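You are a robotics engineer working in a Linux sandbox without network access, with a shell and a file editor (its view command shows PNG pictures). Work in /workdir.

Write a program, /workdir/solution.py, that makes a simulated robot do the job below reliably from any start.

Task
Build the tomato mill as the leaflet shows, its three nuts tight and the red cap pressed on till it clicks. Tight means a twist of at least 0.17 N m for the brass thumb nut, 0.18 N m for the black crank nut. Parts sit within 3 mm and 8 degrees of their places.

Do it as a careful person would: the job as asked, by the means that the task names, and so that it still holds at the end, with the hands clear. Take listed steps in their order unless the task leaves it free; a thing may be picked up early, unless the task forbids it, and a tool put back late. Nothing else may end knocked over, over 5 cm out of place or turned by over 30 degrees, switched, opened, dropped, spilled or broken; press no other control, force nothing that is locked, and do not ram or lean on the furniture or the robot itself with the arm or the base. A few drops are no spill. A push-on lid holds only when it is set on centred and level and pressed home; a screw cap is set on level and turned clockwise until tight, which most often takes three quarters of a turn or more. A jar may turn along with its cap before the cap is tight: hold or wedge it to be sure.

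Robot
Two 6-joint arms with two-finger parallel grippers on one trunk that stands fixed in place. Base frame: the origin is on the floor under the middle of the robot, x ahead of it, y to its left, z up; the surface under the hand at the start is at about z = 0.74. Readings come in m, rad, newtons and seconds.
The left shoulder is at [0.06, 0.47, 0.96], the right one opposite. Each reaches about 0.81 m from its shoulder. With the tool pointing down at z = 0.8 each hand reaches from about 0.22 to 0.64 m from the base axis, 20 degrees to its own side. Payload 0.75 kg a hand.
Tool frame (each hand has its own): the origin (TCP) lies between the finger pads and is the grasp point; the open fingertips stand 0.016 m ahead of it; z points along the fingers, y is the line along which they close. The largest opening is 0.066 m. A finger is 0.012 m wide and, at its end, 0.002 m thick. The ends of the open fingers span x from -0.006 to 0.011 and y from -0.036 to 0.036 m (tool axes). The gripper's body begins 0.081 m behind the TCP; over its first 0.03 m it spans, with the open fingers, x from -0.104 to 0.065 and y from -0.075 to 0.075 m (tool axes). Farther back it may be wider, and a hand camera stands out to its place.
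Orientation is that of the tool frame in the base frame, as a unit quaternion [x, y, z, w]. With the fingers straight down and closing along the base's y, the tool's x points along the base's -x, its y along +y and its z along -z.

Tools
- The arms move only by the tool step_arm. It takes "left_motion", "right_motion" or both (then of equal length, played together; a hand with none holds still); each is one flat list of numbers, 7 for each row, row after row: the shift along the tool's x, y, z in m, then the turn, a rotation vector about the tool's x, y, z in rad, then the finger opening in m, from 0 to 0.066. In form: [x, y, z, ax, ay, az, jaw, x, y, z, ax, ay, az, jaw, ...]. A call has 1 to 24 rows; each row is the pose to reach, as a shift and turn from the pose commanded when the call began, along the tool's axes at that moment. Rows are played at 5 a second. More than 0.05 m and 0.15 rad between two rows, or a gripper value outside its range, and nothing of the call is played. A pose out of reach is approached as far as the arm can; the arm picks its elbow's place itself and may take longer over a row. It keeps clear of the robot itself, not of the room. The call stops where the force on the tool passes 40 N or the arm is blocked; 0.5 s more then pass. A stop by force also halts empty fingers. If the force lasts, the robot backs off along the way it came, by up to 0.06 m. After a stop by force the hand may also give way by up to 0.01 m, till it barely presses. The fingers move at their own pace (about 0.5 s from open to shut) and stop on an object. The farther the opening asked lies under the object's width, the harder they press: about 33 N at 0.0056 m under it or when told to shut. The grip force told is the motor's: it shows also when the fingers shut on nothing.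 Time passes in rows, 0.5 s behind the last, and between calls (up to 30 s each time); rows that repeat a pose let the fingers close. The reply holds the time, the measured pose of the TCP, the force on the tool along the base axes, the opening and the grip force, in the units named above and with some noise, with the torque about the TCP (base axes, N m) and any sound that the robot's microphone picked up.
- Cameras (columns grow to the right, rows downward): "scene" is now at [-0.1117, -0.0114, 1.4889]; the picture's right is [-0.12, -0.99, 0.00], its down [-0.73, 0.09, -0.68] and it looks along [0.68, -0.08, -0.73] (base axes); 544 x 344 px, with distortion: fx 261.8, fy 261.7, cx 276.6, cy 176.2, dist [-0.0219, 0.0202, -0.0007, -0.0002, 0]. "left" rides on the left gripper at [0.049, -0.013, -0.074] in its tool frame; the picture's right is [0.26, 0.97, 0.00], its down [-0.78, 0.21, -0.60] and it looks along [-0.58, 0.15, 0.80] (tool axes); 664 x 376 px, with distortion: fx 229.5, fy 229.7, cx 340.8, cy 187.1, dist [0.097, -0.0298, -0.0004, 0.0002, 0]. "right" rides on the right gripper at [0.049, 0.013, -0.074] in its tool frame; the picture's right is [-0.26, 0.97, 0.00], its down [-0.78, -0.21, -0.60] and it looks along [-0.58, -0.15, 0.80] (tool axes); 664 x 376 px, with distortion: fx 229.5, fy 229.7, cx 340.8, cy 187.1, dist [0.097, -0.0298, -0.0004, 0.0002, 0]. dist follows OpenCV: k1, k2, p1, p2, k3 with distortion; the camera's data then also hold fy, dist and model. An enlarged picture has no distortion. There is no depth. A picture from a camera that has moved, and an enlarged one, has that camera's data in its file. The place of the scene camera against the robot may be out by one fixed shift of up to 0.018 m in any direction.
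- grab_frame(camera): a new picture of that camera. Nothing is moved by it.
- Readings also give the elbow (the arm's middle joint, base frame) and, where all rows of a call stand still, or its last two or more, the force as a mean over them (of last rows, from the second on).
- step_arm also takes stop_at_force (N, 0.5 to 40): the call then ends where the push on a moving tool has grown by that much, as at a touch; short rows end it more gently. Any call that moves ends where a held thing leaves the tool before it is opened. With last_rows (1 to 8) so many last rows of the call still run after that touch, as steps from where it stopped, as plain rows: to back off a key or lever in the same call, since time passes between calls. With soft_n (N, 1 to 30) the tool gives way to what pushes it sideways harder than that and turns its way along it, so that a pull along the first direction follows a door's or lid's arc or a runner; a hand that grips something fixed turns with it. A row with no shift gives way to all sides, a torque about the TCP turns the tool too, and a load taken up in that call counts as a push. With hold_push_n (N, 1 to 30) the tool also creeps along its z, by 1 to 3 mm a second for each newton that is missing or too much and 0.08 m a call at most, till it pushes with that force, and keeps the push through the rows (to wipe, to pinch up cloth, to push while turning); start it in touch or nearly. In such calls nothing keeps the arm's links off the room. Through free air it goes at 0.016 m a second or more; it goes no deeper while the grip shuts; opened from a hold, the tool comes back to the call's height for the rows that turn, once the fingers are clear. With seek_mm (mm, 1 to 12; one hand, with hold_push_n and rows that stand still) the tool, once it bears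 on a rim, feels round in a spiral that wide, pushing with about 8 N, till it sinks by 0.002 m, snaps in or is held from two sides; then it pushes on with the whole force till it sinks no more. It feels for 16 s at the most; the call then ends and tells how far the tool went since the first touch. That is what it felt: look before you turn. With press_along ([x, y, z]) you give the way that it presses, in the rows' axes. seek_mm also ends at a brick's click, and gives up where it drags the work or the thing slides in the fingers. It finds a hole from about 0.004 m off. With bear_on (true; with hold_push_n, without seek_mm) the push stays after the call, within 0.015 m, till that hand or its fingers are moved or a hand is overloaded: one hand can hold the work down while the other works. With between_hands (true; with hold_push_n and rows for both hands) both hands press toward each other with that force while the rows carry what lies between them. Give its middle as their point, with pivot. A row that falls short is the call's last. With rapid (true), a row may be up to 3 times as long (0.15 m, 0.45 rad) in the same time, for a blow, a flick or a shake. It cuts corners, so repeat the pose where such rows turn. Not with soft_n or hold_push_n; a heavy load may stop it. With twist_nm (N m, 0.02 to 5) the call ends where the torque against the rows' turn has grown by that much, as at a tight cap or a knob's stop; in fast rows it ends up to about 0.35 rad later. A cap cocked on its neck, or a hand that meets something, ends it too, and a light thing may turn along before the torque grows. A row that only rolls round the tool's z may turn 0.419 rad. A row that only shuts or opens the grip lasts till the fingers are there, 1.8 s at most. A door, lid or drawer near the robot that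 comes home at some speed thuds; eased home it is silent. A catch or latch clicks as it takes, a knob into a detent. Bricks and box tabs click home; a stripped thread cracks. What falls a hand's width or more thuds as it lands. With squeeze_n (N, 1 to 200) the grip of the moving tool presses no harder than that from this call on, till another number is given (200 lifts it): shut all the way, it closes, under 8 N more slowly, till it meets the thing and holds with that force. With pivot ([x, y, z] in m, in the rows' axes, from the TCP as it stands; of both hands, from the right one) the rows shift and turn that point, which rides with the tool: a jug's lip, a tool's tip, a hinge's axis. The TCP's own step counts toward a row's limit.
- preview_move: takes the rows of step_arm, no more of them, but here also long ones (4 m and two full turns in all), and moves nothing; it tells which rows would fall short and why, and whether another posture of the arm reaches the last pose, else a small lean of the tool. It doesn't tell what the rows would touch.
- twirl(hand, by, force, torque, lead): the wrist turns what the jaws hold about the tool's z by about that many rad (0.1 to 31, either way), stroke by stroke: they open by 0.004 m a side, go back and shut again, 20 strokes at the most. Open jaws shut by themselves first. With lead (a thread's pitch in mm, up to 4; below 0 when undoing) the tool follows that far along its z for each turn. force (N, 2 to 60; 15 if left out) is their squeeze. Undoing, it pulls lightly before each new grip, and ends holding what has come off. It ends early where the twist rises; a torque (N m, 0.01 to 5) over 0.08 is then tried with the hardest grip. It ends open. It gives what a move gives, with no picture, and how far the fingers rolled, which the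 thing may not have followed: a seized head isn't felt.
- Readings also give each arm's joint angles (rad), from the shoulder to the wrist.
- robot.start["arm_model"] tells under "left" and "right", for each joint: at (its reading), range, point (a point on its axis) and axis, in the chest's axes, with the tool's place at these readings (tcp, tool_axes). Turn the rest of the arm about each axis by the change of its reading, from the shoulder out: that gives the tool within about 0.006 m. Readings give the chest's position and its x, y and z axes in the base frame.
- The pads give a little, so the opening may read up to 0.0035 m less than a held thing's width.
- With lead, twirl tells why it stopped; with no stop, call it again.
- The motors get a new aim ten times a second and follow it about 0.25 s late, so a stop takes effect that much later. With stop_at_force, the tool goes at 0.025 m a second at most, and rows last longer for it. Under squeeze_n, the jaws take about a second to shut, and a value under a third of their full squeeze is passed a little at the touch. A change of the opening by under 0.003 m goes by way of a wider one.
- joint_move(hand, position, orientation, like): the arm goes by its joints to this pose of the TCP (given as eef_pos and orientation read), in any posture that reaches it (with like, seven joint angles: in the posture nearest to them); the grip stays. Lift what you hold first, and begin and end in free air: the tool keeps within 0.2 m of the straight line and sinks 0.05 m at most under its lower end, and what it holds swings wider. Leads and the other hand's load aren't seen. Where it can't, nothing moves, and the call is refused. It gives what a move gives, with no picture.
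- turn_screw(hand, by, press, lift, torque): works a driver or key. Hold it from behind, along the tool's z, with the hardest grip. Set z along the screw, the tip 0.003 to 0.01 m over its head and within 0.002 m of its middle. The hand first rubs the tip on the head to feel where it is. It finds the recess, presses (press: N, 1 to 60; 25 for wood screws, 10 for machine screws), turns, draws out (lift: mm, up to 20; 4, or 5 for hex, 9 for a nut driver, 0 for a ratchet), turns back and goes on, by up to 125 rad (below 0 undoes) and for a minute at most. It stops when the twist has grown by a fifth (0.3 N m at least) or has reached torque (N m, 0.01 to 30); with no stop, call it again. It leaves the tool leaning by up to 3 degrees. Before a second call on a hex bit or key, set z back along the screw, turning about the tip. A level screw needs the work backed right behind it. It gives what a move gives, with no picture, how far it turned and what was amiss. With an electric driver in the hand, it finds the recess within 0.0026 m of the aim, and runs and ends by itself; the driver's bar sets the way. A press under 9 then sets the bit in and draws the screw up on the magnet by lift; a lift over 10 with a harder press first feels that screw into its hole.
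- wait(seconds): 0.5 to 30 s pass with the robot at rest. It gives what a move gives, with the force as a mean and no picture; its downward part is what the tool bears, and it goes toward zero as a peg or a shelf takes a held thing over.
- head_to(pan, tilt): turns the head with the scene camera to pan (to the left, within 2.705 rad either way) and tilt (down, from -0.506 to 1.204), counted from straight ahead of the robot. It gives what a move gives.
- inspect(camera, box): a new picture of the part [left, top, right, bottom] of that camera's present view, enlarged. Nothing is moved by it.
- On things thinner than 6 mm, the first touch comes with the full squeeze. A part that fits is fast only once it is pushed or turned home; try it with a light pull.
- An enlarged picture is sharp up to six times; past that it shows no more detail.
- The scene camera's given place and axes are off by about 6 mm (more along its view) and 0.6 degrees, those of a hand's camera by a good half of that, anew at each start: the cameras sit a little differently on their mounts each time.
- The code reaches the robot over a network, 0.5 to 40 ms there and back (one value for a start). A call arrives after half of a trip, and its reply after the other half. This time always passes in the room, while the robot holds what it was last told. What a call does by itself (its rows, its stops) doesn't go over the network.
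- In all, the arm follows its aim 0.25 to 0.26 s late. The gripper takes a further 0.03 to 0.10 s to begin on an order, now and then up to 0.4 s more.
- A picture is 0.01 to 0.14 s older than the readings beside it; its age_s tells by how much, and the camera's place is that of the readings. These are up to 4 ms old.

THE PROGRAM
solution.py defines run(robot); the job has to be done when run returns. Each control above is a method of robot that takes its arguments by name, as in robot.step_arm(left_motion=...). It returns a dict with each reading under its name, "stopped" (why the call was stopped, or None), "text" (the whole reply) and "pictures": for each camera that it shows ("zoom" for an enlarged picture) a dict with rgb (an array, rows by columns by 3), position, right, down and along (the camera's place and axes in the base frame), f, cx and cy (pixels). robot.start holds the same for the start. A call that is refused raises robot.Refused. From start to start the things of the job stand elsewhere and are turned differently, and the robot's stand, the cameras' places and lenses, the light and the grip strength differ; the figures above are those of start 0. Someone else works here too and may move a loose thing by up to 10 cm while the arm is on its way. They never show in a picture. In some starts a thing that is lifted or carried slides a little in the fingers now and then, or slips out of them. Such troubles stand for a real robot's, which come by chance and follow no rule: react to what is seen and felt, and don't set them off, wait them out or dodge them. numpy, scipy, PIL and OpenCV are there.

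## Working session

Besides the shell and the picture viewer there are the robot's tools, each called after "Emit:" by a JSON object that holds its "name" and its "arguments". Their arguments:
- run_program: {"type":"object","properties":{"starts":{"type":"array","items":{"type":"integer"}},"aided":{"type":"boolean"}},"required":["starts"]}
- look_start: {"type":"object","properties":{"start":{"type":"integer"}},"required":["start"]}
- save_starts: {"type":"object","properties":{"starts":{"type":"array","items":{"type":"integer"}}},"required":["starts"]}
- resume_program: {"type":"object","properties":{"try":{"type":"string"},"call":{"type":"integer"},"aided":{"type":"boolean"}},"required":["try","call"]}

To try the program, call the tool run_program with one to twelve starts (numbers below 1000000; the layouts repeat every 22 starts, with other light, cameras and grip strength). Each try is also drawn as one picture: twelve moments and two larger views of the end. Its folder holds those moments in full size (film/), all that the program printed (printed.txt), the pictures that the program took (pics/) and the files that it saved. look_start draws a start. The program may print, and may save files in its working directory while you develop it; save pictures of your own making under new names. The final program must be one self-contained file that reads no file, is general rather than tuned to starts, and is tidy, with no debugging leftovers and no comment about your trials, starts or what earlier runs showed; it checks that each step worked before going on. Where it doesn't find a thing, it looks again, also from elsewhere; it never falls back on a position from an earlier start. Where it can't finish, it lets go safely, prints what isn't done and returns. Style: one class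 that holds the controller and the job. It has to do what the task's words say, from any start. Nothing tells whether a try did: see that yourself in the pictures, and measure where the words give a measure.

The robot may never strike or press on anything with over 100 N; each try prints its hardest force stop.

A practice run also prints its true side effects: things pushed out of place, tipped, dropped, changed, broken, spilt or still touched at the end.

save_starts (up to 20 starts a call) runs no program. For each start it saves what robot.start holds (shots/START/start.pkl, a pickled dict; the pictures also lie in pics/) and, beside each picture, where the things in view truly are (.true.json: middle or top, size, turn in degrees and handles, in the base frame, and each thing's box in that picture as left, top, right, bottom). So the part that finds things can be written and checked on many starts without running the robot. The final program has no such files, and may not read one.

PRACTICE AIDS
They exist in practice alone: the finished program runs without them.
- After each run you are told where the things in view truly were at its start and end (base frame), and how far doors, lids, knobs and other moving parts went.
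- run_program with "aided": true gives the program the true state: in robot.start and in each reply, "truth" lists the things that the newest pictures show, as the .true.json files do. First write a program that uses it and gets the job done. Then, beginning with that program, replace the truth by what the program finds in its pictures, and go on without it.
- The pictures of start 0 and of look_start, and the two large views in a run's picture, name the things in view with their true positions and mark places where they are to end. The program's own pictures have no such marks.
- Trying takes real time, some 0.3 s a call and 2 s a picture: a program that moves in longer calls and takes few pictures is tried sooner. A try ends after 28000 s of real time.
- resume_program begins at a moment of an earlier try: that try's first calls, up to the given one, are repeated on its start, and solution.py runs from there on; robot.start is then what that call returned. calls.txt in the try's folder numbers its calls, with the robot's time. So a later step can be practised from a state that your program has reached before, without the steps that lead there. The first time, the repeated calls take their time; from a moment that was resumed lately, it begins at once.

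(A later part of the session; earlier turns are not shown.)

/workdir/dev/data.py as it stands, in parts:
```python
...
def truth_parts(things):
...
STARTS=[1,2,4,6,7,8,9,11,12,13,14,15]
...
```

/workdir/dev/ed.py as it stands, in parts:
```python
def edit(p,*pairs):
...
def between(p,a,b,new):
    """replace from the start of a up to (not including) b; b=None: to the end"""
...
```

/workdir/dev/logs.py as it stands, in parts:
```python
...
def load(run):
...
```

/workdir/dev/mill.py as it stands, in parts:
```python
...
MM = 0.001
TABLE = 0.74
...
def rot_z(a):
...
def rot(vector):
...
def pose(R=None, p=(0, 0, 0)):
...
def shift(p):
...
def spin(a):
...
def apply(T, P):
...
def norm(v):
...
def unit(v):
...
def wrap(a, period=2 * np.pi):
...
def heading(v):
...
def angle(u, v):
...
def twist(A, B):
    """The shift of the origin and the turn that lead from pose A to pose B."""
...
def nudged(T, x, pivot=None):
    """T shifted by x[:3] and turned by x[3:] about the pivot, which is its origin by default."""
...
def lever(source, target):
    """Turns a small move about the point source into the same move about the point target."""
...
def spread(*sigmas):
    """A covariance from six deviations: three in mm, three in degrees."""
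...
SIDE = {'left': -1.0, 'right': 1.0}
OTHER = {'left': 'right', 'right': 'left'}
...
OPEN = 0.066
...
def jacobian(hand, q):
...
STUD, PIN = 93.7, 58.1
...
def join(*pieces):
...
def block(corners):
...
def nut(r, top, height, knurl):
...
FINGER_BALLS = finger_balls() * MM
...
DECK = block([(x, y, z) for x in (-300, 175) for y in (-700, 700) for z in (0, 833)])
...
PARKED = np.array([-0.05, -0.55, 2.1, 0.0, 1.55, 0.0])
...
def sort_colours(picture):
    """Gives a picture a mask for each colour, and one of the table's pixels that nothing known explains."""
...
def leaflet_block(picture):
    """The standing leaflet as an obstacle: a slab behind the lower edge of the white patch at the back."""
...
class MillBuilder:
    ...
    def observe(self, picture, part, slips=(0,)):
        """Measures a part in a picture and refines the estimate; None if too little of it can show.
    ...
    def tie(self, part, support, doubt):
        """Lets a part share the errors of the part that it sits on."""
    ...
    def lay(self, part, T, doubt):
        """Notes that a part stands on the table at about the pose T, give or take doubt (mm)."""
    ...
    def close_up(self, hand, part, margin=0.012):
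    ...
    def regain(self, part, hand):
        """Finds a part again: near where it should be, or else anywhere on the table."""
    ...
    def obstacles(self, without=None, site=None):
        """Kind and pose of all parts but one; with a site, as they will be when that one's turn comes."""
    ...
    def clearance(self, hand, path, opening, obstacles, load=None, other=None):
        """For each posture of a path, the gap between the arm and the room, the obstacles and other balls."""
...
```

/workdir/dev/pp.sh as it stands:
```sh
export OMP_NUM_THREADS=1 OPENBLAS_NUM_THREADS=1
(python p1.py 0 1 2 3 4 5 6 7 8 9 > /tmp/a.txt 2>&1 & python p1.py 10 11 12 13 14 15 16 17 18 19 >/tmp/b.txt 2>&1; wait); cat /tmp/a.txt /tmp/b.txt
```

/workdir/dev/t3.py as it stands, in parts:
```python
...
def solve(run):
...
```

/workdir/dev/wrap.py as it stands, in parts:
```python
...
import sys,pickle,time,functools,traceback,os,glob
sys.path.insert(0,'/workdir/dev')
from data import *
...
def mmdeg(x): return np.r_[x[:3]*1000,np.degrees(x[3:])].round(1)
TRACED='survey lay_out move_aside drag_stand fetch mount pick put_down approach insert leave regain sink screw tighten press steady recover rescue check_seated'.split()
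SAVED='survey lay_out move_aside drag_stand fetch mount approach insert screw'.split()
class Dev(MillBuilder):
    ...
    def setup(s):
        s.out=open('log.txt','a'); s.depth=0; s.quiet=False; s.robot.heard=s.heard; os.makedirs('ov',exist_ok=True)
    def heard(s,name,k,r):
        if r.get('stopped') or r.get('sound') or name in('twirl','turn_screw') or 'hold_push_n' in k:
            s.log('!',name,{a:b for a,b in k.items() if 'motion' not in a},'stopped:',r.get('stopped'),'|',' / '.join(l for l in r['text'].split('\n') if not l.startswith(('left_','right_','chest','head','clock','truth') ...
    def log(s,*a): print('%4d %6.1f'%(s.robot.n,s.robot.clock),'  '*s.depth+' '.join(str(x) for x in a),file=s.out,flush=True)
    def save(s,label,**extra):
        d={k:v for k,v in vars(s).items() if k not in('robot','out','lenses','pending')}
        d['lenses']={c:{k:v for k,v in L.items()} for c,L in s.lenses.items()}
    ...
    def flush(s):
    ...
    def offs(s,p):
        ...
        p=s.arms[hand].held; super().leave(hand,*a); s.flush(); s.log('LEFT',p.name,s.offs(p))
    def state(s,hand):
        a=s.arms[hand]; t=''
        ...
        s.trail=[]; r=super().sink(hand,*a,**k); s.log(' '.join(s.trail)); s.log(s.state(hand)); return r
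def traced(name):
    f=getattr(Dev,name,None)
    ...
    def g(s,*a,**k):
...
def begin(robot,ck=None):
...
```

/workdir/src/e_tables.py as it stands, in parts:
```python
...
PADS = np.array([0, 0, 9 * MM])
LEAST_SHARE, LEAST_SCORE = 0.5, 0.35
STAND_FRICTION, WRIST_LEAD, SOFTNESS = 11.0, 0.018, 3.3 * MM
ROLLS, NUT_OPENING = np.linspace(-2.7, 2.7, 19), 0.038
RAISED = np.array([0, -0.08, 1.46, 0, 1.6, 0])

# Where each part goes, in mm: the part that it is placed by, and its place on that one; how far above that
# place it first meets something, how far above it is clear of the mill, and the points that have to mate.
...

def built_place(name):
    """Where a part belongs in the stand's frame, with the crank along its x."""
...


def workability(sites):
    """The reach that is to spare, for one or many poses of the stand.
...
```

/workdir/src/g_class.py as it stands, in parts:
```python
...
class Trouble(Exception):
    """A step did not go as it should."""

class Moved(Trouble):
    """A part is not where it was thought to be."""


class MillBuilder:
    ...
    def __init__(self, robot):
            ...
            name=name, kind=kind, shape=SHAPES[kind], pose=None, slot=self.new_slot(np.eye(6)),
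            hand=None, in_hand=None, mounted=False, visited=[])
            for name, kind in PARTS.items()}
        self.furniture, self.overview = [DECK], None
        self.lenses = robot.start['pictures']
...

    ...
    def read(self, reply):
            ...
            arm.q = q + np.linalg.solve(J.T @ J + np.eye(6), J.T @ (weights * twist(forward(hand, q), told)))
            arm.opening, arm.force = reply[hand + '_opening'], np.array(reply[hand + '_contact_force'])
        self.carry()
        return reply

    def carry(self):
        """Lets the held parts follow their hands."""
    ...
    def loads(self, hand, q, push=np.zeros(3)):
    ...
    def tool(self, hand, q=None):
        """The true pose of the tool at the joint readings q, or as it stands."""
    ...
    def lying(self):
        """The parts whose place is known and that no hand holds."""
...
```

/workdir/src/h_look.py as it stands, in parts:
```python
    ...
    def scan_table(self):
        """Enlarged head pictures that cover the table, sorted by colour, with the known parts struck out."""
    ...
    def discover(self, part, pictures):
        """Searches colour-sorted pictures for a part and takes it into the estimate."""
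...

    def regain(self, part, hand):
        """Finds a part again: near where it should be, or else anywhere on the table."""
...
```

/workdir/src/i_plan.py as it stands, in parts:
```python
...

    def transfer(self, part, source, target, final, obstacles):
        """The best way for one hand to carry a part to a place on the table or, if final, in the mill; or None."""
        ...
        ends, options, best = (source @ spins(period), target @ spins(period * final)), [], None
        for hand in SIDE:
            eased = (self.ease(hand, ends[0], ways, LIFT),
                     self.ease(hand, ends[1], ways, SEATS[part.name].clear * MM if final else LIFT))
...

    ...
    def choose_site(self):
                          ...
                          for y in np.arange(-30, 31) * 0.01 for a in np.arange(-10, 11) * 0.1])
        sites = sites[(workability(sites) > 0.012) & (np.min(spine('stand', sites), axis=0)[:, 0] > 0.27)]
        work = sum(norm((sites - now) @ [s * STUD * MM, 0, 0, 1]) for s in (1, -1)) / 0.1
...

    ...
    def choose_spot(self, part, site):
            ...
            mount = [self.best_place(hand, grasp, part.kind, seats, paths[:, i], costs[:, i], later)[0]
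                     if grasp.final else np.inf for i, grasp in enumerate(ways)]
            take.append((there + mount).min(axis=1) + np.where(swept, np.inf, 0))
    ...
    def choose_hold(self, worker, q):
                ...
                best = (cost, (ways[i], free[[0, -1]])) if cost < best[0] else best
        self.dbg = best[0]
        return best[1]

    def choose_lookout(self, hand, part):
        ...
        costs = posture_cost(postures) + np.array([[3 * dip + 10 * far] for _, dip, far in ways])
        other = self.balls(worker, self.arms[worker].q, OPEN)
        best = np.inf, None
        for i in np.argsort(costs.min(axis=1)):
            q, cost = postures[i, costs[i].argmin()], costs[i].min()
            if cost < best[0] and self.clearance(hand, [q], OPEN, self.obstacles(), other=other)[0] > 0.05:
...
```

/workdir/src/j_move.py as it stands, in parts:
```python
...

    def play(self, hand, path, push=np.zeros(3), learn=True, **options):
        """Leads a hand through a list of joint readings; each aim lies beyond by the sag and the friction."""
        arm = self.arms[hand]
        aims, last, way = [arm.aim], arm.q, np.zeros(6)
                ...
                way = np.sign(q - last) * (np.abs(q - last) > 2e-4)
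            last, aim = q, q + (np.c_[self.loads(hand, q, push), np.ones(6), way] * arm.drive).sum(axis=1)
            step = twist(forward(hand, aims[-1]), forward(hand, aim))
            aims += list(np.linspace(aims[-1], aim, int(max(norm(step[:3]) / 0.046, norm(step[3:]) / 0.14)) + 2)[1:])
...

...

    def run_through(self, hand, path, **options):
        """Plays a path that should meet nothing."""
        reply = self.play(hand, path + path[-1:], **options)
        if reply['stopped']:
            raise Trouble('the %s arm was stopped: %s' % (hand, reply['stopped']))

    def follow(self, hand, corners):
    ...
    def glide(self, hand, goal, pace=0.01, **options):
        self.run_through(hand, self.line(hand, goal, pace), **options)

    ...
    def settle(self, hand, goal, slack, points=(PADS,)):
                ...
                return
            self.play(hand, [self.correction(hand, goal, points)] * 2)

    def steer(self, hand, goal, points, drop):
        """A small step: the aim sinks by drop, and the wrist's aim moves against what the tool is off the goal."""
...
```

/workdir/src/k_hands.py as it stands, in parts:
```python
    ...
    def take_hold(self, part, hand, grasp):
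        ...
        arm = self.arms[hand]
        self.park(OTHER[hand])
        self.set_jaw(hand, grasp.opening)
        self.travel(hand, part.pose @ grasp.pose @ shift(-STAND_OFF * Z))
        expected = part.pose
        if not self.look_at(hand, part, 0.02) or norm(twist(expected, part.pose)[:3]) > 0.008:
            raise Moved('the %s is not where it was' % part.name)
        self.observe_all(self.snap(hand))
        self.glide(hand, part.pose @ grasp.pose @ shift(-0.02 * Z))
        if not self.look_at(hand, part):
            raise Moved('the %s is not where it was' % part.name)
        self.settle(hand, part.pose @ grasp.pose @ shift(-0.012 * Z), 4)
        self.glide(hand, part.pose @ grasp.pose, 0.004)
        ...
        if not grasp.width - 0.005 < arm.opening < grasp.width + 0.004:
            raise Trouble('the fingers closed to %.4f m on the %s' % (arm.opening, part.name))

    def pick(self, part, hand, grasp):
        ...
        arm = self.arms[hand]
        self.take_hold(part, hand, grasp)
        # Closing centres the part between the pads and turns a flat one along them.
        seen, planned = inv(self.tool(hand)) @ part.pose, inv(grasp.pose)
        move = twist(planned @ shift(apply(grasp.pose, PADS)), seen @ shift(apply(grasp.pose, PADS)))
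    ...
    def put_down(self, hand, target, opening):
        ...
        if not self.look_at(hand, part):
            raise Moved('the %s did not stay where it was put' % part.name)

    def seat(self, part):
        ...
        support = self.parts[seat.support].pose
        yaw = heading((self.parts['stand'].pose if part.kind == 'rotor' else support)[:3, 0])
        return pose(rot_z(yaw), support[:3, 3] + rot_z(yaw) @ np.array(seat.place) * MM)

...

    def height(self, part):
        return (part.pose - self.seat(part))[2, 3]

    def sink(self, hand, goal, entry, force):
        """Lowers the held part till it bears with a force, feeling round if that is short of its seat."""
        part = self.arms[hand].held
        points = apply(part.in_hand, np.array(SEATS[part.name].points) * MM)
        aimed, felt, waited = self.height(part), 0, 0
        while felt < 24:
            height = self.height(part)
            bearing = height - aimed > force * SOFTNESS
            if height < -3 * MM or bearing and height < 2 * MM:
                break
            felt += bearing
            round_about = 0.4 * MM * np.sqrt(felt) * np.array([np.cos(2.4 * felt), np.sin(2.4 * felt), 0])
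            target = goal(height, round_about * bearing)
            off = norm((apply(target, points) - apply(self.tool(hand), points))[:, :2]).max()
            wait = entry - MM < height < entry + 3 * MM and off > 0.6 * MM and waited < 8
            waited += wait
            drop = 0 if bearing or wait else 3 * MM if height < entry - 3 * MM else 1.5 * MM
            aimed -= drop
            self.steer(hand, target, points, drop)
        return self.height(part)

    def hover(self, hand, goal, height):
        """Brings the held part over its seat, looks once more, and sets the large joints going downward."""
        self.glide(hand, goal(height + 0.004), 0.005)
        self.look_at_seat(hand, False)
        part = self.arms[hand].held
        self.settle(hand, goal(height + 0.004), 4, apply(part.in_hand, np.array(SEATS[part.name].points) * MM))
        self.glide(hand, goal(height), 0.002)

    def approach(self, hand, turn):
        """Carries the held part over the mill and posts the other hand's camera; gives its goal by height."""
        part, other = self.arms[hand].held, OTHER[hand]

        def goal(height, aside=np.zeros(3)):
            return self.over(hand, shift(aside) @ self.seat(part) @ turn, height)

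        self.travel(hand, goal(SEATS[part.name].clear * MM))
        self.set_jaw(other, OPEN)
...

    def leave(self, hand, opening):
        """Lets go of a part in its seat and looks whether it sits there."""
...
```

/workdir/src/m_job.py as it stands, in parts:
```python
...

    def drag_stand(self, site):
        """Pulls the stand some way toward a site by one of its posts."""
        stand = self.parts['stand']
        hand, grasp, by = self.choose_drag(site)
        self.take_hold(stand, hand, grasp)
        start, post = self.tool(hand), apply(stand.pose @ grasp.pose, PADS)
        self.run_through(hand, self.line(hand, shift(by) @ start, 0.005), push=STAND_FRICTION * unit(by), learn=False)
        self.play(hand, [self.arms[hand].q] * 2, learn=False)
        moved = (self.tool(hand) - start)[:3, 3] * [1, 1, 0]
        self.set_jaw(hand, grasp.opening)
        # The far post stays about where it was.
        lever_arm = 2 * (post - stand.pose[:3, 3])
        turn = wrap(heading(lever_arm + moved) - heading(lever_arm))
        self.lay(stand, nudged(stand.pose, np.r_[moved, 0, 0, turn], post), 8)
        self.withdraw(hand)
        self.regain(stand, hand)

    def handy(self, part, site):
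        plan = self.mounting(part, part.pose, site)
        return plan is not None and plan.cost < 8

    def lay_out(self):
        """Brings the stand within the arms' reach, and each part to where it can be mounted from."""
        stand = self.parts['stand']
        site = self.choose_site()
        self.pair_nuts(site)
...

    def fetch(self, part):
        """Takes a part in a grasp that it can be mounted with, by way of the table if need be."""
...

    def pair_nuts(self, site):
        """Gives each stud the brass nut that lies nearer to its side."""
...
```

```bash
cd /workdir; cat > /tmp/e.py <<'E'
import sys; sys.path.insert(0,'/workdir/dev')
from ed import *
edit('i_plan.py',"        self.dbg = best[0]\n","",
'''        for hand in SIDE:
            eased = (self.ease''','''        for hand in self.fitters(part) if final else SIDE:
            eased = (self.ease''',
'''    def transfer(self, part,''','''    def fitters(self, part):
        """The hands that may mount a part: one of them has to hold the crank against the black nut."""
        return [self.worker] if part.kind == 'black' else list(SIDE)

    def transfer(self, part,''',
"if grasp.final else np.inf for i","if grasp.final and hand in self.fitters(part) else np.inf for i",
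"workability(sites) > 0.012","workability(sites) > 0.016",
'''        other = self.balls(worker, self.arms[worker].q, OPEN)
''','''        other = self.balls(worker, self.arms[worker].q, OPEN)
        if part.kind == 'brass':
            other = np.vstack([*self.swept(worker, self.arms[worker].q)[::2, 2 * len(FINGER_BALLS):], other])
''')
between('e_tables.py',"# Where each part goes","def built_place",'''# Where each part goes, in mm: the part that it is placed by and its place on that one; the heights above that
# place at which it is clear of the mill, first meets something and counts as in; the points that have to mate.
Seat = namedtuple('Seat', 'support place clear entry floor points')
CENTRE, HOLES = [(0, 0, 0)], np.array([(STUD, 0, 0), (-STUD, 0, 0)])
SEATS = {
    'bowl': Seat('stand', (0, 0, 13), 50, 5, 2.5, CENTRE),
    'hopper': Seat('stand', (0, 0, 71.9), 60, 22.8, 3, HOLES + (0, 0, 63.3)),
    'sieve': Seat('hopper', (0, 0, 2.9), 85, 9, 2.5, CENTRE),
    'rotor': Seat('sieve', (0, 0, 4.3), 85, 16, 2.5, CENTRE),
    'bridge': Seat('stand', (0, 0, 138.1), 55, 19.9, 3, HOLES),
    'first brass nut': Seat('stand', (STUD, 0, 147.7), 35, 10.3, 8.3, CENTRE),
    'second brass nut': Seat('stand', (-STUD, 0, 147.7), 35, 10.3, 8.3, CENTRE),
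    'crank': Seat('rotor', (0, 0, 71.9), 45, 20.1, 2.5, CENTRE),
    'black nut': Seat('rotor', (0, 0, 80.7), 35, 11.3, 9.3, CENTRE),
    'grip': Seat('crank', (PIN, 0, 8.8), 65, 46.1, 2.5, CENTRE),
    'cap': Seat('crank', (PIN, 0, 45.6), 30, 9.3, 7, CENTRE),
}


''')
edit('e_tables.py',"STAND_FRICTION, WRIST_LEAD, SOFTNESS = 11.0, 0.018, 3.3 * MM\n","TOUCH, LEAD = 4.0, 0.011\nPITCH, TIGHT = 1.0 * MM, 0.28\n",
"ROLLS, NUT_OPENING = np.linspace(-2.7, 2.7, 19), 0.038","ROLLS, NUT_OPENING, NUT_GRASP = np.linspace(-2.7, 2.7, 19), 0.038, 0.0205")
edit('g_class.py',"self.furniture, self.overview = [DECK], None","self.furniture, self.overview, self.worker, self.pull = [DECK], None, 'right', 28.0",
"arm.opening, arm.force = reply[hand + '_opening'], np.array(reply[hand + '_contact_force'])","arm.opening, arm.force = reply[hand + '_opening'], np.array(reply[hand + '_contact_force'])\n            arm.twist = reply[hand + '_ft_torque'][2]")
edit('j_move.py','''            last, aim = q, q + (np.c_[self.loads(hand, q, push), np.ones(6), way] * arm.drive).sum(axis=1)
''','''            last, aim = q, self.aim_for(hand, q, way, push)
''','''    def play(self, hand, path, push=np.zeros(3), learn=True, **options):
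        """Leads a hand through a list of joint readings; each aim lies beyond by the sag and the friction."""
''','''    def aim_for(self, hand, q, way, push=np.zeros(3)):
        """The aim that brings the joints to the readings q: it lies beyond by the sag and the friction."""
        return q + (np.c_[self.loads(hand, q, push), np.ones(6), way] * self.arms[hand].drive).sum(axis=1)

    def play(self, hand, path, push=np.zeros(3), learn=True, **options):
        """Leads a hand through a list of joint readings."""
''')
between('j_move.py',"    def steer(",None,'''    def steer(self, hand, goals, points, step=np.zeros(6)):
        """The aims of the large joints go on by a step, and the wrist leads the tool through nearby goals."""
        arm, aims = self.arms[hand], []
        last = arm.q
        for goal in goals:
            miss, J = self.miss(hand, goal, points)
            q = arm.q + step + np.r_[0, 0, 0, np.linalg.solve(J[:, 3:].T @ J[:, 3:] + 400 * np.eye(3), J[:, 3:].T @ miss)]
            aims.append(np.r_[(arm.aim + step)[:3], self.aim_for(hand, q, np.clip((q - last) / 0.002, -1, 1))[3:]])
            last = q
        return self.unhindered(hand, self.send(hand, aims))

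    def relax(self, hand):
        """Takes the push out of an arm."""
        self.play(hand, [self.arms[hand].q] * 2, learn=False)

    def roll(self, hand, to, jaw, pace=0.41, **options):
        """Sets the fingers, then turns only the last joint, clockwise as the angle rises."""
        arm = self.arms[hand]
        arm.jaw, to = jaw, SIDE[hand] * to
        rolls = np.linspace(arm.aim[5], to, int(abs(to - arm.aim[5]) / pace) + 2)
        return self.send(hand, [np.r_[arm.aim[:5], roll] for roll in rolls], **options)['stopped']

    def set_jaw(self, hand, opening):
        self.arms[hand].jaw = float(np.clip(opening, 0, OPEN))
        return self.send(hand, [self.arms[hand].aim], squeeze_n=200)
''')
edit('j_move.py','''    def run_through(self, hand, path, **options):
        """Plays a path that should meet nothing."""
        reply = self.play(hand, path + path[-1:], **options)
        if reply['stopped']:
            raise Trouble('the %s arm was stopped: %s' % (hand, reply['stopped']))
''','''    def unhindered(self, hand, reply):
        if reply['stopped']:
            raise Trouble('the %s arm was stopped: %s' % (hand, reply['stopped']))
        return reply

    def run_through(self, hand, path, **options):
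        """Plays a path that should meet nothing."""
        return self.unhindered(hand, self.play(hand, path + path[-1:], **options))
''',"        self.run_through(hand, self.line(hand, goal, pace), **options)","        return self.run_through(hand, self.line(hand, goal, pace), **options)",
"            self.play(hand, [self.correction(hand, goal, points)] * 2)","            self.run_through(hand, [self.correction(hand, goal, points)])")
edit('k_hands.py',"        self.park(OTHER[hand])\n        self.set_jaw(hand, grasp.opening)","        self.set_jaw(hand, grasp.opening)",
"        self.take_hold(part, hand, grasp)\n","        self.park(OTHER[hand])\n        self.take_hold(part, hand, grasp)\n",
'''        yaw = heading((self.parts['stand'].pose if part.kind == 'rotor' else support)[:3, 0])
''','''        yaw, along = heading(support[:3, 0]), heading(self.parts['stand'].pose[:3, 0])
        yaw = {'rotor': along, 'crank': along + wrap(yaw - along, np.pi / 2)}.get(part.kind, yaw)
''')
between('k_hands.py',"    def height(",None,'''    def height(self, part):
        """How far the highest of a part's mating points is above its place."""
        points = np.array(SEATS[part.name].points) * MM
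        return (apply(part.pose, points) - points)[:, 2].max() - self.seat(part)[2, 3]

    def mating(self, part):
        """A held part's mating points in the tool's frame."""
        return apply(part.in_hand, np.array(SEATS[part.name].points) * MM)

    def approach(self, hand, turn):
        """Carries the held part over the mill and posts the other hand's camera; gives its goal by height."""
        part, other = self.arms[hand].held, OTHER[hand]

        def goal(height, aside=np.zeros(3), yaw=0.0):
            return self.over(hand, shift(aside) @ self.seat(part) @ turn @ spin(yaw), height)

        self.travel(hand, goal(SEATS[part.name].clear * MM))
        self.set_jaw(other, OPEN)
        self.follow(other, self.route(other, self.choose_lookout(other, part)))
        self.look_at_seat(hand, True)
        return goal

    def hover(self, hand, goal):
        """Brings the held part just over its seat, looks once more, and sets the shoulder going downward."""
        arm = self.arms[hand]
        height = (SEATS[arm.held.name].entry + 7) * MM
        self.glide(hand, goal(height), 0.005)
        self.look_at_seat(hand, False)
        self.settle(hand, goal(height), 2.5, self.mating(arm.held))
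        for _ in range(2):
            self.run_through(hand, [arm.q + [0, 0.003, 0, 0, 0, 0]])

    def feel_round(self, hand, goal, radius):
        """Lets the held part circle and turn a little on what it bears on."""
        part = self.arms[hand].held
        level, turn = (part.pose - self.seat(part))[2, 3], {'hopper': 6, 'bridge': 6, 'crank': 30}.get(part.kind, 0)
        sizes = radius * np.r_[np.linspace(0.3, 1, 12), 1, 1, 1, 0.7, 0.3, 0]
        self.steer(hand, [goal(level, size * rot_z(0.85 * i)[0], turn * size * np.sin(1.3 * i))
                          for i, size in enumerate(sizes)], self.mating(part))

    def sink(self, hand, goal):
        """Lowers the held part till it bears, and feels round as long as that is short of its place."""
        arm = self.arms[hand]
        part, seat, free = arm.held, SEATS[arm.held.name], arm.force[2]
        aimed, felt_at, felt, waited = (part.pose - self.seat(part))[2, 3], np.inf, 0, 0
        while True:
            level, points = (part.pose - self.seat(part))[2, 3], self.mating(part)
            bearing = arm.force[2] - free > TOUCH and level - aimed > 0.003 or level - aimed > LEAD
            felt = felt if felt_at - level < 0.0015 else 0
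            if level < -0.003 or bearing and (level < seat.floor * MM or felt == 3):
                return
            if bearing:
                felt_at, felt = level, felt + 1
                self.feel_round(hand, goal, (0.8 + 0.9 * felt) * MM)
                continue
            off = norm((apply(goal(level), points) - apply(self.tool(hand), points))[:, :2]).max()
            wait = -0.5 < level / MM - seat.entry < 3.5 and off > 0.6 * MM and waited < 5
            J = jacobian(hand, arm.q + arm.error[:6])
            if level / MM > seat.entry - 3:
                # The shoulder alone lowers the part almost straight, whenever it breaks free.
                drop = 0 if wait else 1.5 * MM
                step = np.eye(6)[1] * -drop / (lever(self.tool(hand)[:3, 3], part.pose[:3, 3]) @ J)[2, 1]
            else:
                drop = 3 * MM if level / MM > seat.floor + 2 else 2 * MM
                step = np.linalg.solve(J, -drop * np.eye(6)[2])
            aimed, waited = aimed - drop, waited + wait
            self.steer(hand, [goal(level)], points, step)

    def insert(self, hand, goal):
        """Lowers the held part into its place, till the cameras see it there."""
        part = self.arms[hand].held
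        for _ in range(4):
            self.hover(hand, goal)
            for _ in range(2):
                self.sink(hand, goal)
                self.look_at_seat(hand, False)
                if self.height(part) < (SEATS[part.name].floor + 0.5) * MM:
                    return
                self.relax(hand)
                if self.height(part) > (SEATS[part.name].entry - 3) * MM:
                    break
        raise Trouble('the %s does not go into its place' % part.name)

    def release(self, hand, opening, height=0.0):
        """Lets go of a part that has gone into its place, or onto its thread at some height."""
        part = self.arms[hand].held
        self.relax(hand)
        self.let_go(hand, opening)
        part.pose = pose(rot_z(heading(part.pose[:3, 0])), self.seat(part)[:3, 3] + height * Z)
        self.tie(part, self.parts[SEATS[part.name].support], spread(0.7, 0.7, 1, 0.5, 0.5, 1))

    def sits(self, part):
        """Whether both hands' cameras show a part in its place."""
        seen = []
        for hand in SIDE:
            picture = self.close_up(hand, part, 0.02)
            self.observe_mill(picture)
            seen.append(self.observe(picture, part, [0, spread(2, 2, 4, 3, 3, 5)]))
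        off = (part.pose - self.seat(part))[:3, 3]
        return any(seen) and norm(off[:2]) < 0.003 and self.height(part) < 0.003 and angle(part.pose[:3, 2], Z) < 0.1

    def upright_over(self, hand, point):
        """The tool's pose at a point, pointing straight down and rolled as it is."""
        R = self.tool(hand)[:3, :3]
        return pose(rot(np.cross(R[:, 2], -Z)) @ R, point)

    def screw(self, part, hand, rolls):
        """Runs a held nut down its thread, stroke by stroke between two rolls, and tightens it."""
        arm = self.arms[hand]
        down = self.roll(hand, rolls[1], 0, twist_nm=0.15)
        self.look_at_seat(hand, False)
        if self.height(part) > SEATS[part.name].floor * MM:
            raise Trouble('the %s does not take its thread' % part.name)
        self.release(hand, NUT_OPENING, self.height(part))
        for _ in range(int(90 / np.ptp(rolls)) + 4):
            self.roll(hand, rolls[0], NUT_OPENING)
            self.observe(self.close_up(hand, part), part, [spread(0.2, 0.2, 0.4, 0.2, 0.2, 0)])
            self.settle(hand, self.upright_over(hand, part.pose[:3, 3] + NUT_GRASP * Z), 2.5)
            start = arm.q[5]
            if down:
                down = self.roll(hand, SIDE[hand] * start + 1.05, 0, 0.05, twist_nm=TIGHT, squeeze_n=200)
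            else:
                down = self.roll(hand, rolls[1], 0, twist_nm=0.12, squeeze_n=14) and 'nearly'
            part.pose = shift(-Z * PITCH * abs(arm.q[5] - start) / (2 * np.pi)) @ part.pose
            self.relax(hand)
            if down and down != 'nearly':
                self.set_jaw(hand, NUT_OPENING)
                self.observe(self.close_up(OTHER[hand], part, 0.02), part, [spread(0.2, 0.2, 1, 0.2, 0.2, 0)])
                if self.height(part) < 0.0015:
                    return
        raise Trouble('the %s does not get tight' % part.name)

    def press(self, hand):
        """Pushes the tool down harder and harder; tells whether something clicked."""
        arm = self.arms[hand]
        q, free = arm.q, arm.force[2]
        for push in range(6, 60, 4):
            reply = self.play(hand, [q], push=-push * Z, learn=False)
            if 'click' in reply['text'] or reply['stopped'] or arm.force[2] - free > 28:
                break
        return 'click' in reply['text']

''')
between('m_job.py',"    def drag_stand(","    def handy",'''    def drag_stand(self, site):
        """Pulls the stand some way toward a site by one of its posts."""
        stand = self.parts['stand']
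        hand, grasp, by = self.choose_drag(site)
        self.park(OTHER[hand])
        self.take_hold(stand, hand, grasp)
        start, post = self.tool(hand), apply(stand.pose @ grasp.pose, PADS)
        for _ in range(3):
            path = self.line(hand, shift(by) @ start, 0.005)
            stopped = self.play(hand, path + path[-1:], push=self.pull * unit(by), learn=False)['stopped']
            self.relax(hand)
            moved = (self.tool(hand) - start)[:3, 3] * [1, 1, 0]
            short = (by - moved) @ unit(by)
            self.pull = np.clip(self.pull + 500 * short * (not stopped), 10, 60)
            if stopped or short < 0.008:
                break
        self.set_jaw(hand, grasp.opening)
        # The far post stays about where it was.
        lever_arm = 2 * (post - stand.pose[:3, 3])
        turn = wrap(heading(lever_arm + moved) - heading(lever_arm))
        self.lay(stand, nudged(stand.pose, np.r_[moved, 0, 0, turn], post), 8)
        self.withdraw(hand)
        self.regain(stand, hand)

''')
between('m_job.py',"    def lay_out(","    def fetch",'''    def share_out(self, site):
        """Settles which way the crank will point and who turns its nut; gives the site as the stand now faces."""
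        stand, (one, two) = self.parts['stand'], (part for part in self.parts.values() if part.kind == 'brass')
        self.worker = 'left' if site[1, 3] > 0 else 'right'
        if site[1, 0] * SIDE[self.worker] < 0:
            site, stand.pose = site @ spin(np.pi), stand.pose @ spin(np.pi)
        # Each stud gets the brass nut that lies nearer to its side.
        if (one.pose - two.pose)[1, 3] * site[1, 0] < 0:
            one.pose, two.pose, one.slot, two.slot = two.pose, one.pose, two.slot, one.slot
        return site

    def lay_out(self):
        """Brings the stand within the arms' reach, and each part to where it can be mounted from."""
        stand = self.parts['stand']
        site = self.share_out(self.choose_site())
        awkward, drags = [part for part in self.lying() if part is not stand and not self.handy(part, site)], 0
        while drags < 10:
            off = max(norm((stand.pose - site) @ [s * STUD * MM, 0, 0, 1]) for s in (1, -1))
            arrived = workability(stand.pose) > 0.002 and off < 0.02 + 0.01 * drags
            site = self.share_out(stand.pose) if arrived else site
            blocking = [part for part in self.lying() if part is not stand and self.in_the_way(part, site)]
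            moved = next((part for part in blocking + awkward
                          if len(part.visited) < 3 and self.move_aside(part, site)), None)
            if moved:
                awkward = [part for part in awkward if part is not moved] + [moved] * (not self.handy(moved, site))
            elif arrived:
                stand.mounted = True
                return
            else:
                self.drag_stand(site)
                drags += 1
        raise Trouble('the stand does not come within reach')

''')
between('m_job.py',"    def pair_nuts(",None,'''    def fit_nut(self, part, hand, turn):
        """Screws on a held nut; against the black one the other hand holds the crank by its pin."""
        crank, other = self.parts['crank'], OTHER[hand]
        q = self.reachable(hand, self.over(hand, self.seat(part) @ turn, 0))
        hold, rolls = self.choose_hold(hand, q) if part.kind == 'black' else (None, ROLLS[[0, -1]])
        self.insert(hand, self.approach(hand, turn @ spin(SIDE[hand] * q[5] - rolls[0] - 0.15)))
        if hold:
            self.take_hold(crank, other, hold)
        self.screw(part, hand, rolls)
        if hold:
            self.relax(other)
            self.set_jaw(other, hold.opening)
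            self.withdraw(other)

    def mount(self, part):
        plan = self.fetch(part)
        hand = plan.hand
        if part.kind in ('brass', 'black'):
            self.fit_nut(part, hand, plan.turn)
        else:
            self.insert(hand, self.approach(hand, plan.turn))
            if part.kind == 'cap':
                self.press(hand)
            self.release(hand, plan.grasp.opening)
        self.withdraw(hand)
        if not self.sits(part):
            raise Trouble('the %s does not sit in its place' % part.name)
        part.mounted = True

''')
E
python /tmp/e.py; ./build.sh
```

```text
(no output)
```

```bash
cd /workdir; cat > /tmp/e.py <<'E'
import sys; sys.path.insert(0,'/workdir/dev')
from ed import *
between('k_hands.py',"    def screw(",None,'''    def start_nut(self, hand, rolls):
        """Gives the held nut its first turn under a light push and lets go of it on its thread."""
        part = self.arms[hand].held
        self.roll(hand, rolls[1], 0, twist_nm=0.15)
        self.look_at_seat(hand, False)
        if self.height(part) > SEATS[part.name].floor * MM:
            raise Trouble('the %s does not take its thread' % part.name)
        self.release(hand, NUT_OPENING, self.height(part))

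    def screw(self, part, hand, rolls):
        """Runs a nut down its thread in light strokes between two rolls, and tightens it in a firm one."""
        arm, firm = self.arms[hand], False
        for _ in range(int(90 / np.ptp(rolls)) + 4):
            self.roll(hand, rolls[0], NUT_OPENING)
            self.observe(self.close_up(hand, part), part, [spread(0.2, 0.2, 0.4, 0.2, 0.2, 0)])
            self.settle(hand, self.upright_over(hand, part.pose[:3, 3] + NUT_GRASP * Z), 2.5)
            start = SIDE[hand] * arm.q[5]
            if firm:
                stopped = self.roll(hand, start + 1.05, 0, 0.05, twist_nm=TIGHT, squeeze_n=200)
            else:
                stopped = self.roll(hand, rolls[1], 0, twist_nm=0.12, squeeze_n=14)
            part.pose = shift(-Z * PITCH * (SIDE[hand] * arm.q[5] - start) / (2 * np.pi)) @ part.pose
            if stopped:
                self.relax(hand)
            if firm and stopped:
                self.set_jaw(hand, NUT_OPENING)
                self.observe(self.close_up(OTHER[hand], part, 0.02), part, [spread(0.2, 0.2, 1, 0.2, 0.2, 0)])
                if self.height(part) < 0.0015:
                    return
            firm = not firm and (bool(stopped) or self.height(part) < -0.0005)
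        raise Trouble('the %s does not get tight' % part.name)

    def press(self, hand):
        """Pushes the tool down harder and harder; tells whether something clicked."""
        arm = self.arms[hand]
        free, way = arm.force[2], np.sign(-jacobian(hand, arm.q)[2].round(1))
        for push in range(4, 90, 4):
            reply = self.send(hand, [self.aim_for(hand, arm.q, way, -push * Z)])
            if 'click' in reply['text'] or reply['stopped'] or arm.force[2] - free > 26:
                break
        return 'click' in reply['text']

''')
edit('m_job.py',"        self.screw(part, hand, rolls)\n","        self.start_nut(hand, rolls)\n        self.screw(part, hand, rolls)\n")
edit('k_hands.py',"        seen, planned = inv","        part.source = part.pose\n        seen, planned = inv",
'''        if not self.look_at(hand, part, 0.02) or norm(twist(expected, part.pose)[:3]) > 0.008:
            raise Moved('the %s is not where it was' % part.name)
''','''        if not self.look_at(hand, part, 0.02) or norm(twist(expected, part.pose)[:3]) > 0.008:
            raise Astray(part, 'is not where it was')
''','''        if not self.look_at(hand, part):
            raise Moved('the %s is not where it was' % part.name)
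''','''        if not self.look_at(hand, part):
            raise Astray(part, 'is not where it was')
''',"raise Moved('the %s did not stay where it was put' % part.name)","raise Astray(part, 'did not stay where it was put')",
"raise Trouble('the fingers closed to %.4f m on the %s' % (arm.opening, part.name))","raise Astray(part, 'is not between the fingers')")
edit('g_class.py','''class Moved(Trouble):
    """A part is not where it was thought to be."""
''','''class Astray(Trouble):
    """A part is not where it was thought to be."""

    def __init__(self, part, how):
        super().__init__('the %s %s' % (part.name, how))
        self.part = part
''',"hand=None, in_hand=None,","hand=None, in_hand=None, source=None,")
between('h_look.py',"    def regain(",None,'''    def regain(self, part):
        """Finds a part again, anywhere on the table."""
        part.pose = None
        for hand in SIDE:
            self.park(hand)
        if not self.discover(part, self.scan_table()):
            raise Trouble('the %s is nowhere to be seen' % part.name)

''')
edit('m_job.py',"        self.regain(stand, hand)\n","        if not self.observe(self.snap(hand), stand):\n            raise Astray(stand, 'is not where it was pulled to')\n")
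open('/workdir/src/m_job.py','a').write('''    def back_off(self, hand):
        """Brings a hand into free air; what it still carries goes back onto the table."""
        arm = self.arms[hand]
        part = arm.held
        self.relax(hand)
        if part and arm.opening > 0.001:
            if norm((part.pose - self.seat(part))[:2, 3]) < 0.02 and self.parts[SEATS[part.name].support].mounted:
                rise = SEATS[part.name].clear * MM - self.height(part)
                self.glide(hand, shift(max(rise, 0) * Z) @ self.tool(hand), 0.005)
            self.park(OTHER[hand])
            self.put_down(hand, part.source, arm.opening + 0.018)
        elif np.abs(arm.q - PARKED).max() > 0.1:
            if part:
                part.hand, part.pose, arm.held = None, None, None
            self.set_jaw(hand, arm.opening + 0.015 * (arm.jaw == 0))
            if self.clearance(hand, [arm.q], arm.opening, self.obstacles())[0] < 0.03:
                self.withdraw(hand)

    def persist(self, step, *args):
        """Does a step; after a trouble the hands get clear, what is lost is found, and the step begins anew."""
        astray = None
        for attempt in range(5):
            try:
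                if attempt:
                    for hand in sorted(SIDE, key=lambda hand: bool(self.arms[hand].held)):
                        self.back_off(hand)
                for part in self.parts.values():
                    if part.pose is None or part is astray and not part.mounted:
                        self.regain(part)
                return step(*args)
            except Trouble as trouble:
                print('Trouble:', trouble)
                astray, last = getattr(trouble, 'part', None), trouble
        raise last

    def build(self):
        self.survey()
        self.persist(self.lay_out)
        for name in SEATS:
            self.persist(self.mount, self.parts[name])
        for hand in SIDE:
            self.park(hand)
''')
edit('/workdir/dev/wrap.py',"TRACED='survey lay_out move_aside drag_stand fetch mount pick put_down approach insert leave regain sink screw tighten press steady recover rescue check_seated'","TRACED='survey lay_out move_aside drag_stand fetch mount pick put_down approach insert regain screw start_nut press back_off'",
"SAVED='survey lay_out move_aside drag_stand fetch mount approach insert screw'","SAVED='survey lay_out fetch mount'",
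'''        if r.get('stopped') or r.get('sound') or name in('twirl','turn_screw') or 'hold_push_n' in k:
            s.log('!',name,{a:b for a,b in k.items() if 'motion' not in a},'stopped:',r.get('stopped'),'|',' / '.join(l for l in r['text'].split('\\n') if not l.startswith(('left_','right_','chest','head','clock','truth')))[:500])''',
'''        if name=='inspect': return
        extra=[l for l in r['text'].split('\\n') if l and not l.startswith(('left_','right_','chest','head','clock','truth'))]
        if r.get('stopped') or extra: s.log('!',' / '.join(extra)[:300],[a for a in r if not a.startswith(('left_','right_','chest','head','clock','truth','stopped','text','pictures'))])
        s.trace.append((s.robot.n,{a:b for a,b in k.items() if 'motion' not in a},{h:s.arms[h].aim for h in SIDE},{a:b for a,b in r.items() if a not in('text','pictures','truth')}))''',
"s.out=open('log.txt','a');","s.trace=[]; s.out=open('log.txt','a');",
"not in('robot','out','lenses','pending')","not in('robot','out','lenses','pending','trace')")
between('/workdir/dev/wrap.py',"    def leave(s","    def state",'''    def sits(s,p):
        r=super().sits(p); s.flush(); s.log('SITS' if r else 'NOT SITS',p.name,s.offs(p)); return r
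    def roll(s,hand,to,jaw,*a,**k):
        q=s.arms[hand].q[5]; r=super().roll(hand,to,jaw,*a,**k); A=s.arms[hand]
        if jaw==0: s.log('roll %.2f'%(SIDE[hand]*(A.q[5]-q)),k,'lag %.3f twist %.2f'%(A.aim[5]-A.q[5],A.twist),s.state(hand),[s.offs(p) for p in s.parts.values() if p.kind in('brass','black') and not p.mounted and p.pose is not None and p.pose[2,3]>0.85])
        return r
    def play(s,hand,path,push=np.zeros(3),**k):
        r=super().play(hand,path,push,**k)
        if norm(push)>3: s.log('push %.0f'%norm(push),'short',mmdeg(twist(s.tool(hand),s.tool(hand,path[-1])))[:3],s.state(hand))
        return r
    def send(s,hand,aims,**k):
        r=super().send(hand,aims,**k)
        if getattr(s,'pressing',0): s.log(s.state(hand))
        return r
    def press(s,hand):
        s.pressing=1; r=super().press(hand); s.pressing=0; return r
''')
between('/workdir/dev/wrap.py',"    def steer(s","def traced",'''    def steer(s,hand,goals,points,step=np.zeros(6)):
        r=super().steer(hand,goals,points,step); p=s.arms[hand].held
        if p: T=p.pose; G=s.seat(p); s.trail=getattr(s,'trail',[])+['%s%.1f,%.1f,%.1f|%.0f'%('W' if len(goals)>1 else 'v' if step.any() else '',*((T-G)[:3,3]*1000),s.arms[hand].force[2])]
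        return r
    def sink(s,hand,*a,**k):
        s.trail=['sink '+s.state(hand)+' ::']
        try: super().sink(hand,*a,**k)
        finally: s.log(' '.join(s.trail),'::',s.state(hand))
    def look_at_seat(s,hand,whole):
        super().look_at_seat(hand,whole); s.flush(); s.log('seen',s.state(hand))
    def finish(s):
        s.flush(); pickle.dump(s.trace,open('trace.pkl','wb')); s.log('END cpu %.0f'%time.process_time())
''')
E
python /tmp/e.py; ./build.sh; cat > solution.py <<'E'
import sys; sys.path.insert(0,'/workdir/dev')
from wrap import *
def run(robot):
    m=begin(robot)
    try: m.build()
    except Exception as e: m.log(traceback.format_exc()); print(repr(e))
    m.finish()
E
cat > dev/p1.py <<'E'
from data import *
import time
START=pickle.load(open('/workdir/shots/0/start.pkl','rb'))
class Sim(MillBuilder):
    def __init__(s,n):
        super().__init__(SimpleNamespace(start=START)); s.out=[]
        T=json.load(open(glob.glob(f'/workdir/shots/{n}/pics/*scene*.true.json')[0]))['things']; tp=truth_parts(T)
        for part in s.parts.values():
            c=[i for i,(k,G) in enumerate(tp) if k==part.kind]
            part.pose=tp.pop(c[0])[1] if c else shift([0.52,-0.5,TABLE])
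        for h in SIDE: s.arms[h].q=PARKED
        if n in STARTS:
            p=survey(n)[0][0]; sort_colours(p); s.furniture.append(leaflet_block(p))
        else: s.furniture.append(block([(x,y,z) for x in (690,800) for y in(-200,200) for z in (740,1020)]))
    def at(s,h,q): s.arms[h].q=q; s.carry()
    def follow(s,h,c): s.at(h,c[-1])
    def run_through(s,h,path,**k): s.at(h,path[-1])
    def play(s,h,path,**k): s.at(h,path[-1]); return dict(stopped=None)
    def settle(s,h,goal,*a): s.at(h,s.reachable(h,goal))
    def set_jaw(s,h,o): s.arms[h].opening=o or s.w
    def take_hold(s,part,h,g): s.w=g.width; super().take_hold(part,h,g); s.out.append('%s%.1f'%(h[0],g.tilt))
    def snap(s,*a): return None
    def observe(s,*a): return True
    def lay(s,p,T,d): super().lay(p,T,d); s.out[-1]+='[%s>%d,%d]'%(p.kind[:3],T[0,3]*100,T[1,3]*100)
    def sink(s,h,goal): s.glide(h,goal(0))
    def start_nut(s,h,r): s.release(h,NUT_OPENING); s.out[-1]+='(%.1f)'%np.ptp(r)
    def screw(s,*a): pass
    def press(s,h): return True
    def sits(s,p): s.out[-1]+=':'+p.kind[:3]; return True
if __name__=="__main__":
  for n in [int(a) for a in sys.argv[1:]] or range(20):
      m=Sim(n); t0=time.process_time()
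      try:
          a=m.parts['stand'].pose; m.lay_out(); b=m.parts['stand'].pose
          m.out.append('(%d,%d,%d>%d,%d,%d) |'%(*(a[:2,3]*100),np.degrees(heading(a[:,0])),*(b[:2,3]*100),np.degrees(heading(b[:,0]))))
          for name in SEATS: m.mount(m.parts[name])
      except Trouble as e: m.out.append('FAIL '+str(e))
      except Exception as e:
          import traceback; m.out.append('EXC '+traceback.format_exc()[-400:])
      print(n,' '.join(m.out),'%.0fs'%(time.process_time()-t0),flush=True)
E
cd dev; timeout 560 bash pp.sh
```

```text
0 r0.1[bri>54,-57] r0.1[bra>55,-27] r0.5[cra>53,-44] r0.7[sta>40,-6] r0.7[sta>36,-4] (45,-9,-96>36,-4,122) | l0.0:bow r0.0:hop l0.3:sie l0.7:rot r0.1:bri l0.0(5.4):bra r0.0(5.4):bra r-0.2:cra r0.0 l1.2(3.3):bla r-0.2:gri r0.1:cap 8s
1 r0.1[bri>49,-59] l0.5[bra>57,25] r0.5[bra>57,-24] r0.7[sta>40,-8] r0.7[sta>36,-4] (46,-14,-75>36,-4,124) | l0.0:bow r0.0:hop l0.3:sie l0.3:rot r0.1:bri l0.0(5.4):bra r0.0(5.4):bra r-0.2:cra r0.0 l1.2(3.3):bla FAIL there is no way to bring the grip to the mill 6s
2 r0.1[bri>59,-54] l0.1[bra>25,10] r0.6[bra>55,-19] r0.9[sta>40,-5] r0.9[sta>37,-4] (45,-6,93>37,-4,84) | l0.0:bow r0.0:hop l0.3:sie l0.5:rot r0.1:bri l0.0(5.4):bra r0.0(5.4):bra r0.6:cra r0.0 l1.4(5.4):bla l0.5:gri FAIL there is no way to bring the cap to the mill 7s
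3 l0.1[bri>57,55] r0.7[bla>27,15] r0.9[sta>42,3] l0.9[sta>38,4] (44,0,-95>38,4,-96) | l0.0:bow r0.1:hop l0.0:sie l0.3:rot l0.1:bri r0.0(5.4):bra l0.0(5.4):bra r0.3:cra l0.0 r1.4(5.4):bla l0.5:gri r0.1:cap 6s
4 r0.1[bri>39,-60] r0.0[gri>25,2] r0.1[bra>60,-39] r0.9[sta>41,-4] r0.9[sta>36,-4] (46,-5,-82>36,-4,97) | l0.0:bow r0.0:hop l0.3:sie l0.5:rot r0.1:bri l0.0(5.4):bra r0.0(5.4):bra r0.1:cra r0.0 l1.4(5.4):bla l0.3:gri r0.3:cap 9s
5 r0.1[bri>57,-47] r0.5[bra>60,-32] r0.6[bla>25,15] r0.6[cap>49,-14] l0.7[sta>41,2] l0.7[sta>33,0] l0.9[sta>31,0] (46,3,89>31,0,-125) | l0.0:bow r0.0:hop l0.0:sie l0.1:rot r0.1:bri r0.0(5.4):bra l0.0(5.4):bra r0.0:cra l0.0 r1.2(1.8):bla r0.1:gri r0.0:cap 7s
6 l0.0[bow>45,15] l-0.2[bri>32,35] r0.0[gri>30,-17] r0.5[cap>34,10] r0.9[sta>46,-14] r0.9[sta>39,-8] l0.9[sta>35,-5] (53,-20,-10>35,-5,142) | l0.0:bow r-0.2:hop l0.3:sie l0.5:rot l-0.2:bri l0.0(5.4):bra r0.0(5.4):bra r-0.2:cra r0.0 l1.4(5.4):bla r-0.2:gri l0.1:cap 8s
7 r-0.2[bri>57,-39] l0.3[bra>52,17] r0.9[sta>40,-7] r0.9[sta>35,-3] (47,-12,0>35,-3,156) | l0.0:bow r0.0:hop l0.1:sie l0.5:rot r0.1:bri l0.0(5.4):bra r0.0(5.4):bra r0.1:cra r0.0 l1.4(5.4):bla l0.3:gri r0.0:cap 5s
8 r-0.2[bri>59,-32] r0.0[bra>50,-12] l0.9[sta>46,4] l0.7[sta>40,4] l0.9[sta>34,2] l0.9[sta>32,0] (53,3,131>32,0,-45) | l0.0:bow r0.0:hop l0.0:sie l0.1:rot r-0.2:bri r0.0(5.4):bra l0.0(5.4):bra r-0.2:cra r0.7[bla>22,-7] FAIL there is no way to bring the black nut to the mill 11s
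9 l0.1[bri>59,50] r0.0[bra>25,-12] r0.7[cra>48,-44] l0.9[sta>41,2] r0.9[sta>37,0] l0.7[sta>35,-1] (45,6,96>35,-1,88) | l0.0:bow r0.0:hop l0.1:sie r0.8:rot l0.3:bri l0.0(5.4):bra r0.0(5.4):bra r-0.2:cra r0.0 l1.4(5.4):bla l0.1:gri r0.3:cap 9s
10 r0.1[bri>47,-60] l0.6[bra>50,12] r0.9[sta>38,-3] r0.9[sta>37,-4] (43,-9,-11>37,-4,141) | l0.0:bow r-0.2:hop l0.3:sie l0.5:rot r0.1:bri l0.0(5.4):bra r0.0(5.4):bra r-0.2:cra r0.0 l1.2(3.6):bla r0.1:gri r0.1:cap 6s
11 r-0.2[bri>57,-37] r0.0[bra>50,-34] r0.0[gri>45,-39] r0.9[sta>37,-14] r0.9[sta>33,-10] l0.9[sta>33,-6] (42,-20,179>33,-6,163) | l0.0:bow r0.0:hop l0.3:sie l0.6:rot r0.1:bri l0.0(5.4):bra r0.0(5.4):bra r0.7:cra r0.0 l1.4(5.4):bla r0.0:gri r0.0:cap 6s
12 l0.1[bri>59,45] r0.3[bra>52,-17] r0.0[bla>32,-22] l0.9[sta>38,-3] (41,-5,-84>38,-3,111) | l0.0:bow r0.0:hop l0.3:sie l0.3:rot l0.3:bri l0.0(5.4):bra r0.0(5.4):bra r-0.2:cra r0.0 l1.2(3.0):bla r0.3:gri r0.3:cap 9s
13 r0.1[bri>57,-44] l0.9[sta>46,18] l0.9[sta>41,10] l0.9[sta>34,3] l0.9[sta>34,-1] (52,26,-150>34,-1,52) | l0.0:bow r0.0:hop l0.1:sie l0.5:rot r0.1:bri l0.0(5.4):bra r0.0(5.4):bra r0.8:cra r0.0 l1.4(5.4):bla l0.1:gri r0.3:cap 5s
14 r0.1[bri>59,-47] l0.1[bra>60,35] r0.3[bra>60,-34] r0.5[bla>55,-19] l0.7[sta>40,0] r-0.2[cap>49,-12] l0.9[sta>37,-2] (45,5,-90>37,-2,84) | l0.0:bow r0.1:hop l0.3:sie l0.5:rot r0.1:bri l0.0(5.4):bra r0.0(5.4):bra r0.7:cra r0.0 l1.4(5.4):bla l0.5:gri r0.3:cap 7s
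15 l0.0[bow>32,17] l0.3[bri>49,37] r0.9[sta>44,-11] r0.9[sta>41,-7] r0.9[sta>38,-5] r0.9[sta>35,-3] (46,-16,-106>35,-3,67) | l0.0:bow r0.0:hop l0.1:sie r0.5:rot l-0.2:bri l0.0(5.4):bra r0.0(5.4):bra r0.1:cra r0.0 l1.4(5.4):bla r0.3:gri l0.5:cap 5s
16 l0.5[bra>52,15] r0.5[bla>22,-7] l0.3[bla>40,32] r0.9[sta>35,6] (39,2,-89>35,6,-122) | l0.0:bow r0.1:hop l0.0:sie l0.0:rot l0.0:bri l0.0(5.4):bra l0.0(5.4):bra r0.3:cra l0.0 r1.2(3.3):bla r0.1:gri r0.1:cap 6s
17 r-0.2[bri>32,-29] l0.1[bra>25,5] r0.7[cap>57,-22] r0.9[sta>41,-4] r0.9[sta>37,-3] (46,-5,-88>37,-3,91) | l0.0:bow r0.0:hop l0.3:sie l0.5:rot r-0.2:bri l0.0(5.4):bra r0.0(5.4):bra r0.3:cra r0.0 l1.4(5.4):bla l0.5:gri r0.3:cap 6s
18 l0.6[bla>52,15] (39,5,-90>39,5,-90) | l0.0:bow r0.1:hop l-0.2:sie l0.1:rot l0.0:bri r0.0(5.4):bra l0.0(5.4):bra r0.5:cra l0.0 r1.4(5.4):bla FAIL there is no way to bring the grip to the mill 10s
19 r0.1[bri>59,-60] l0.0[gri>40,7] r0.7[bra>57,-29] r0.7[sta>38,-7] r0.7[sta>34,-5] (44,-9,-88>34,-5,130) | l0.0:bow r0.0:hop l0.3:sie l0.3:rot r0.1:bri r0.0(5.4):bra r0.0(5.4):bra l0.6:cra r0.0 l1.2(3.3):bla l0.3:gri r0.1:cap 7s
```

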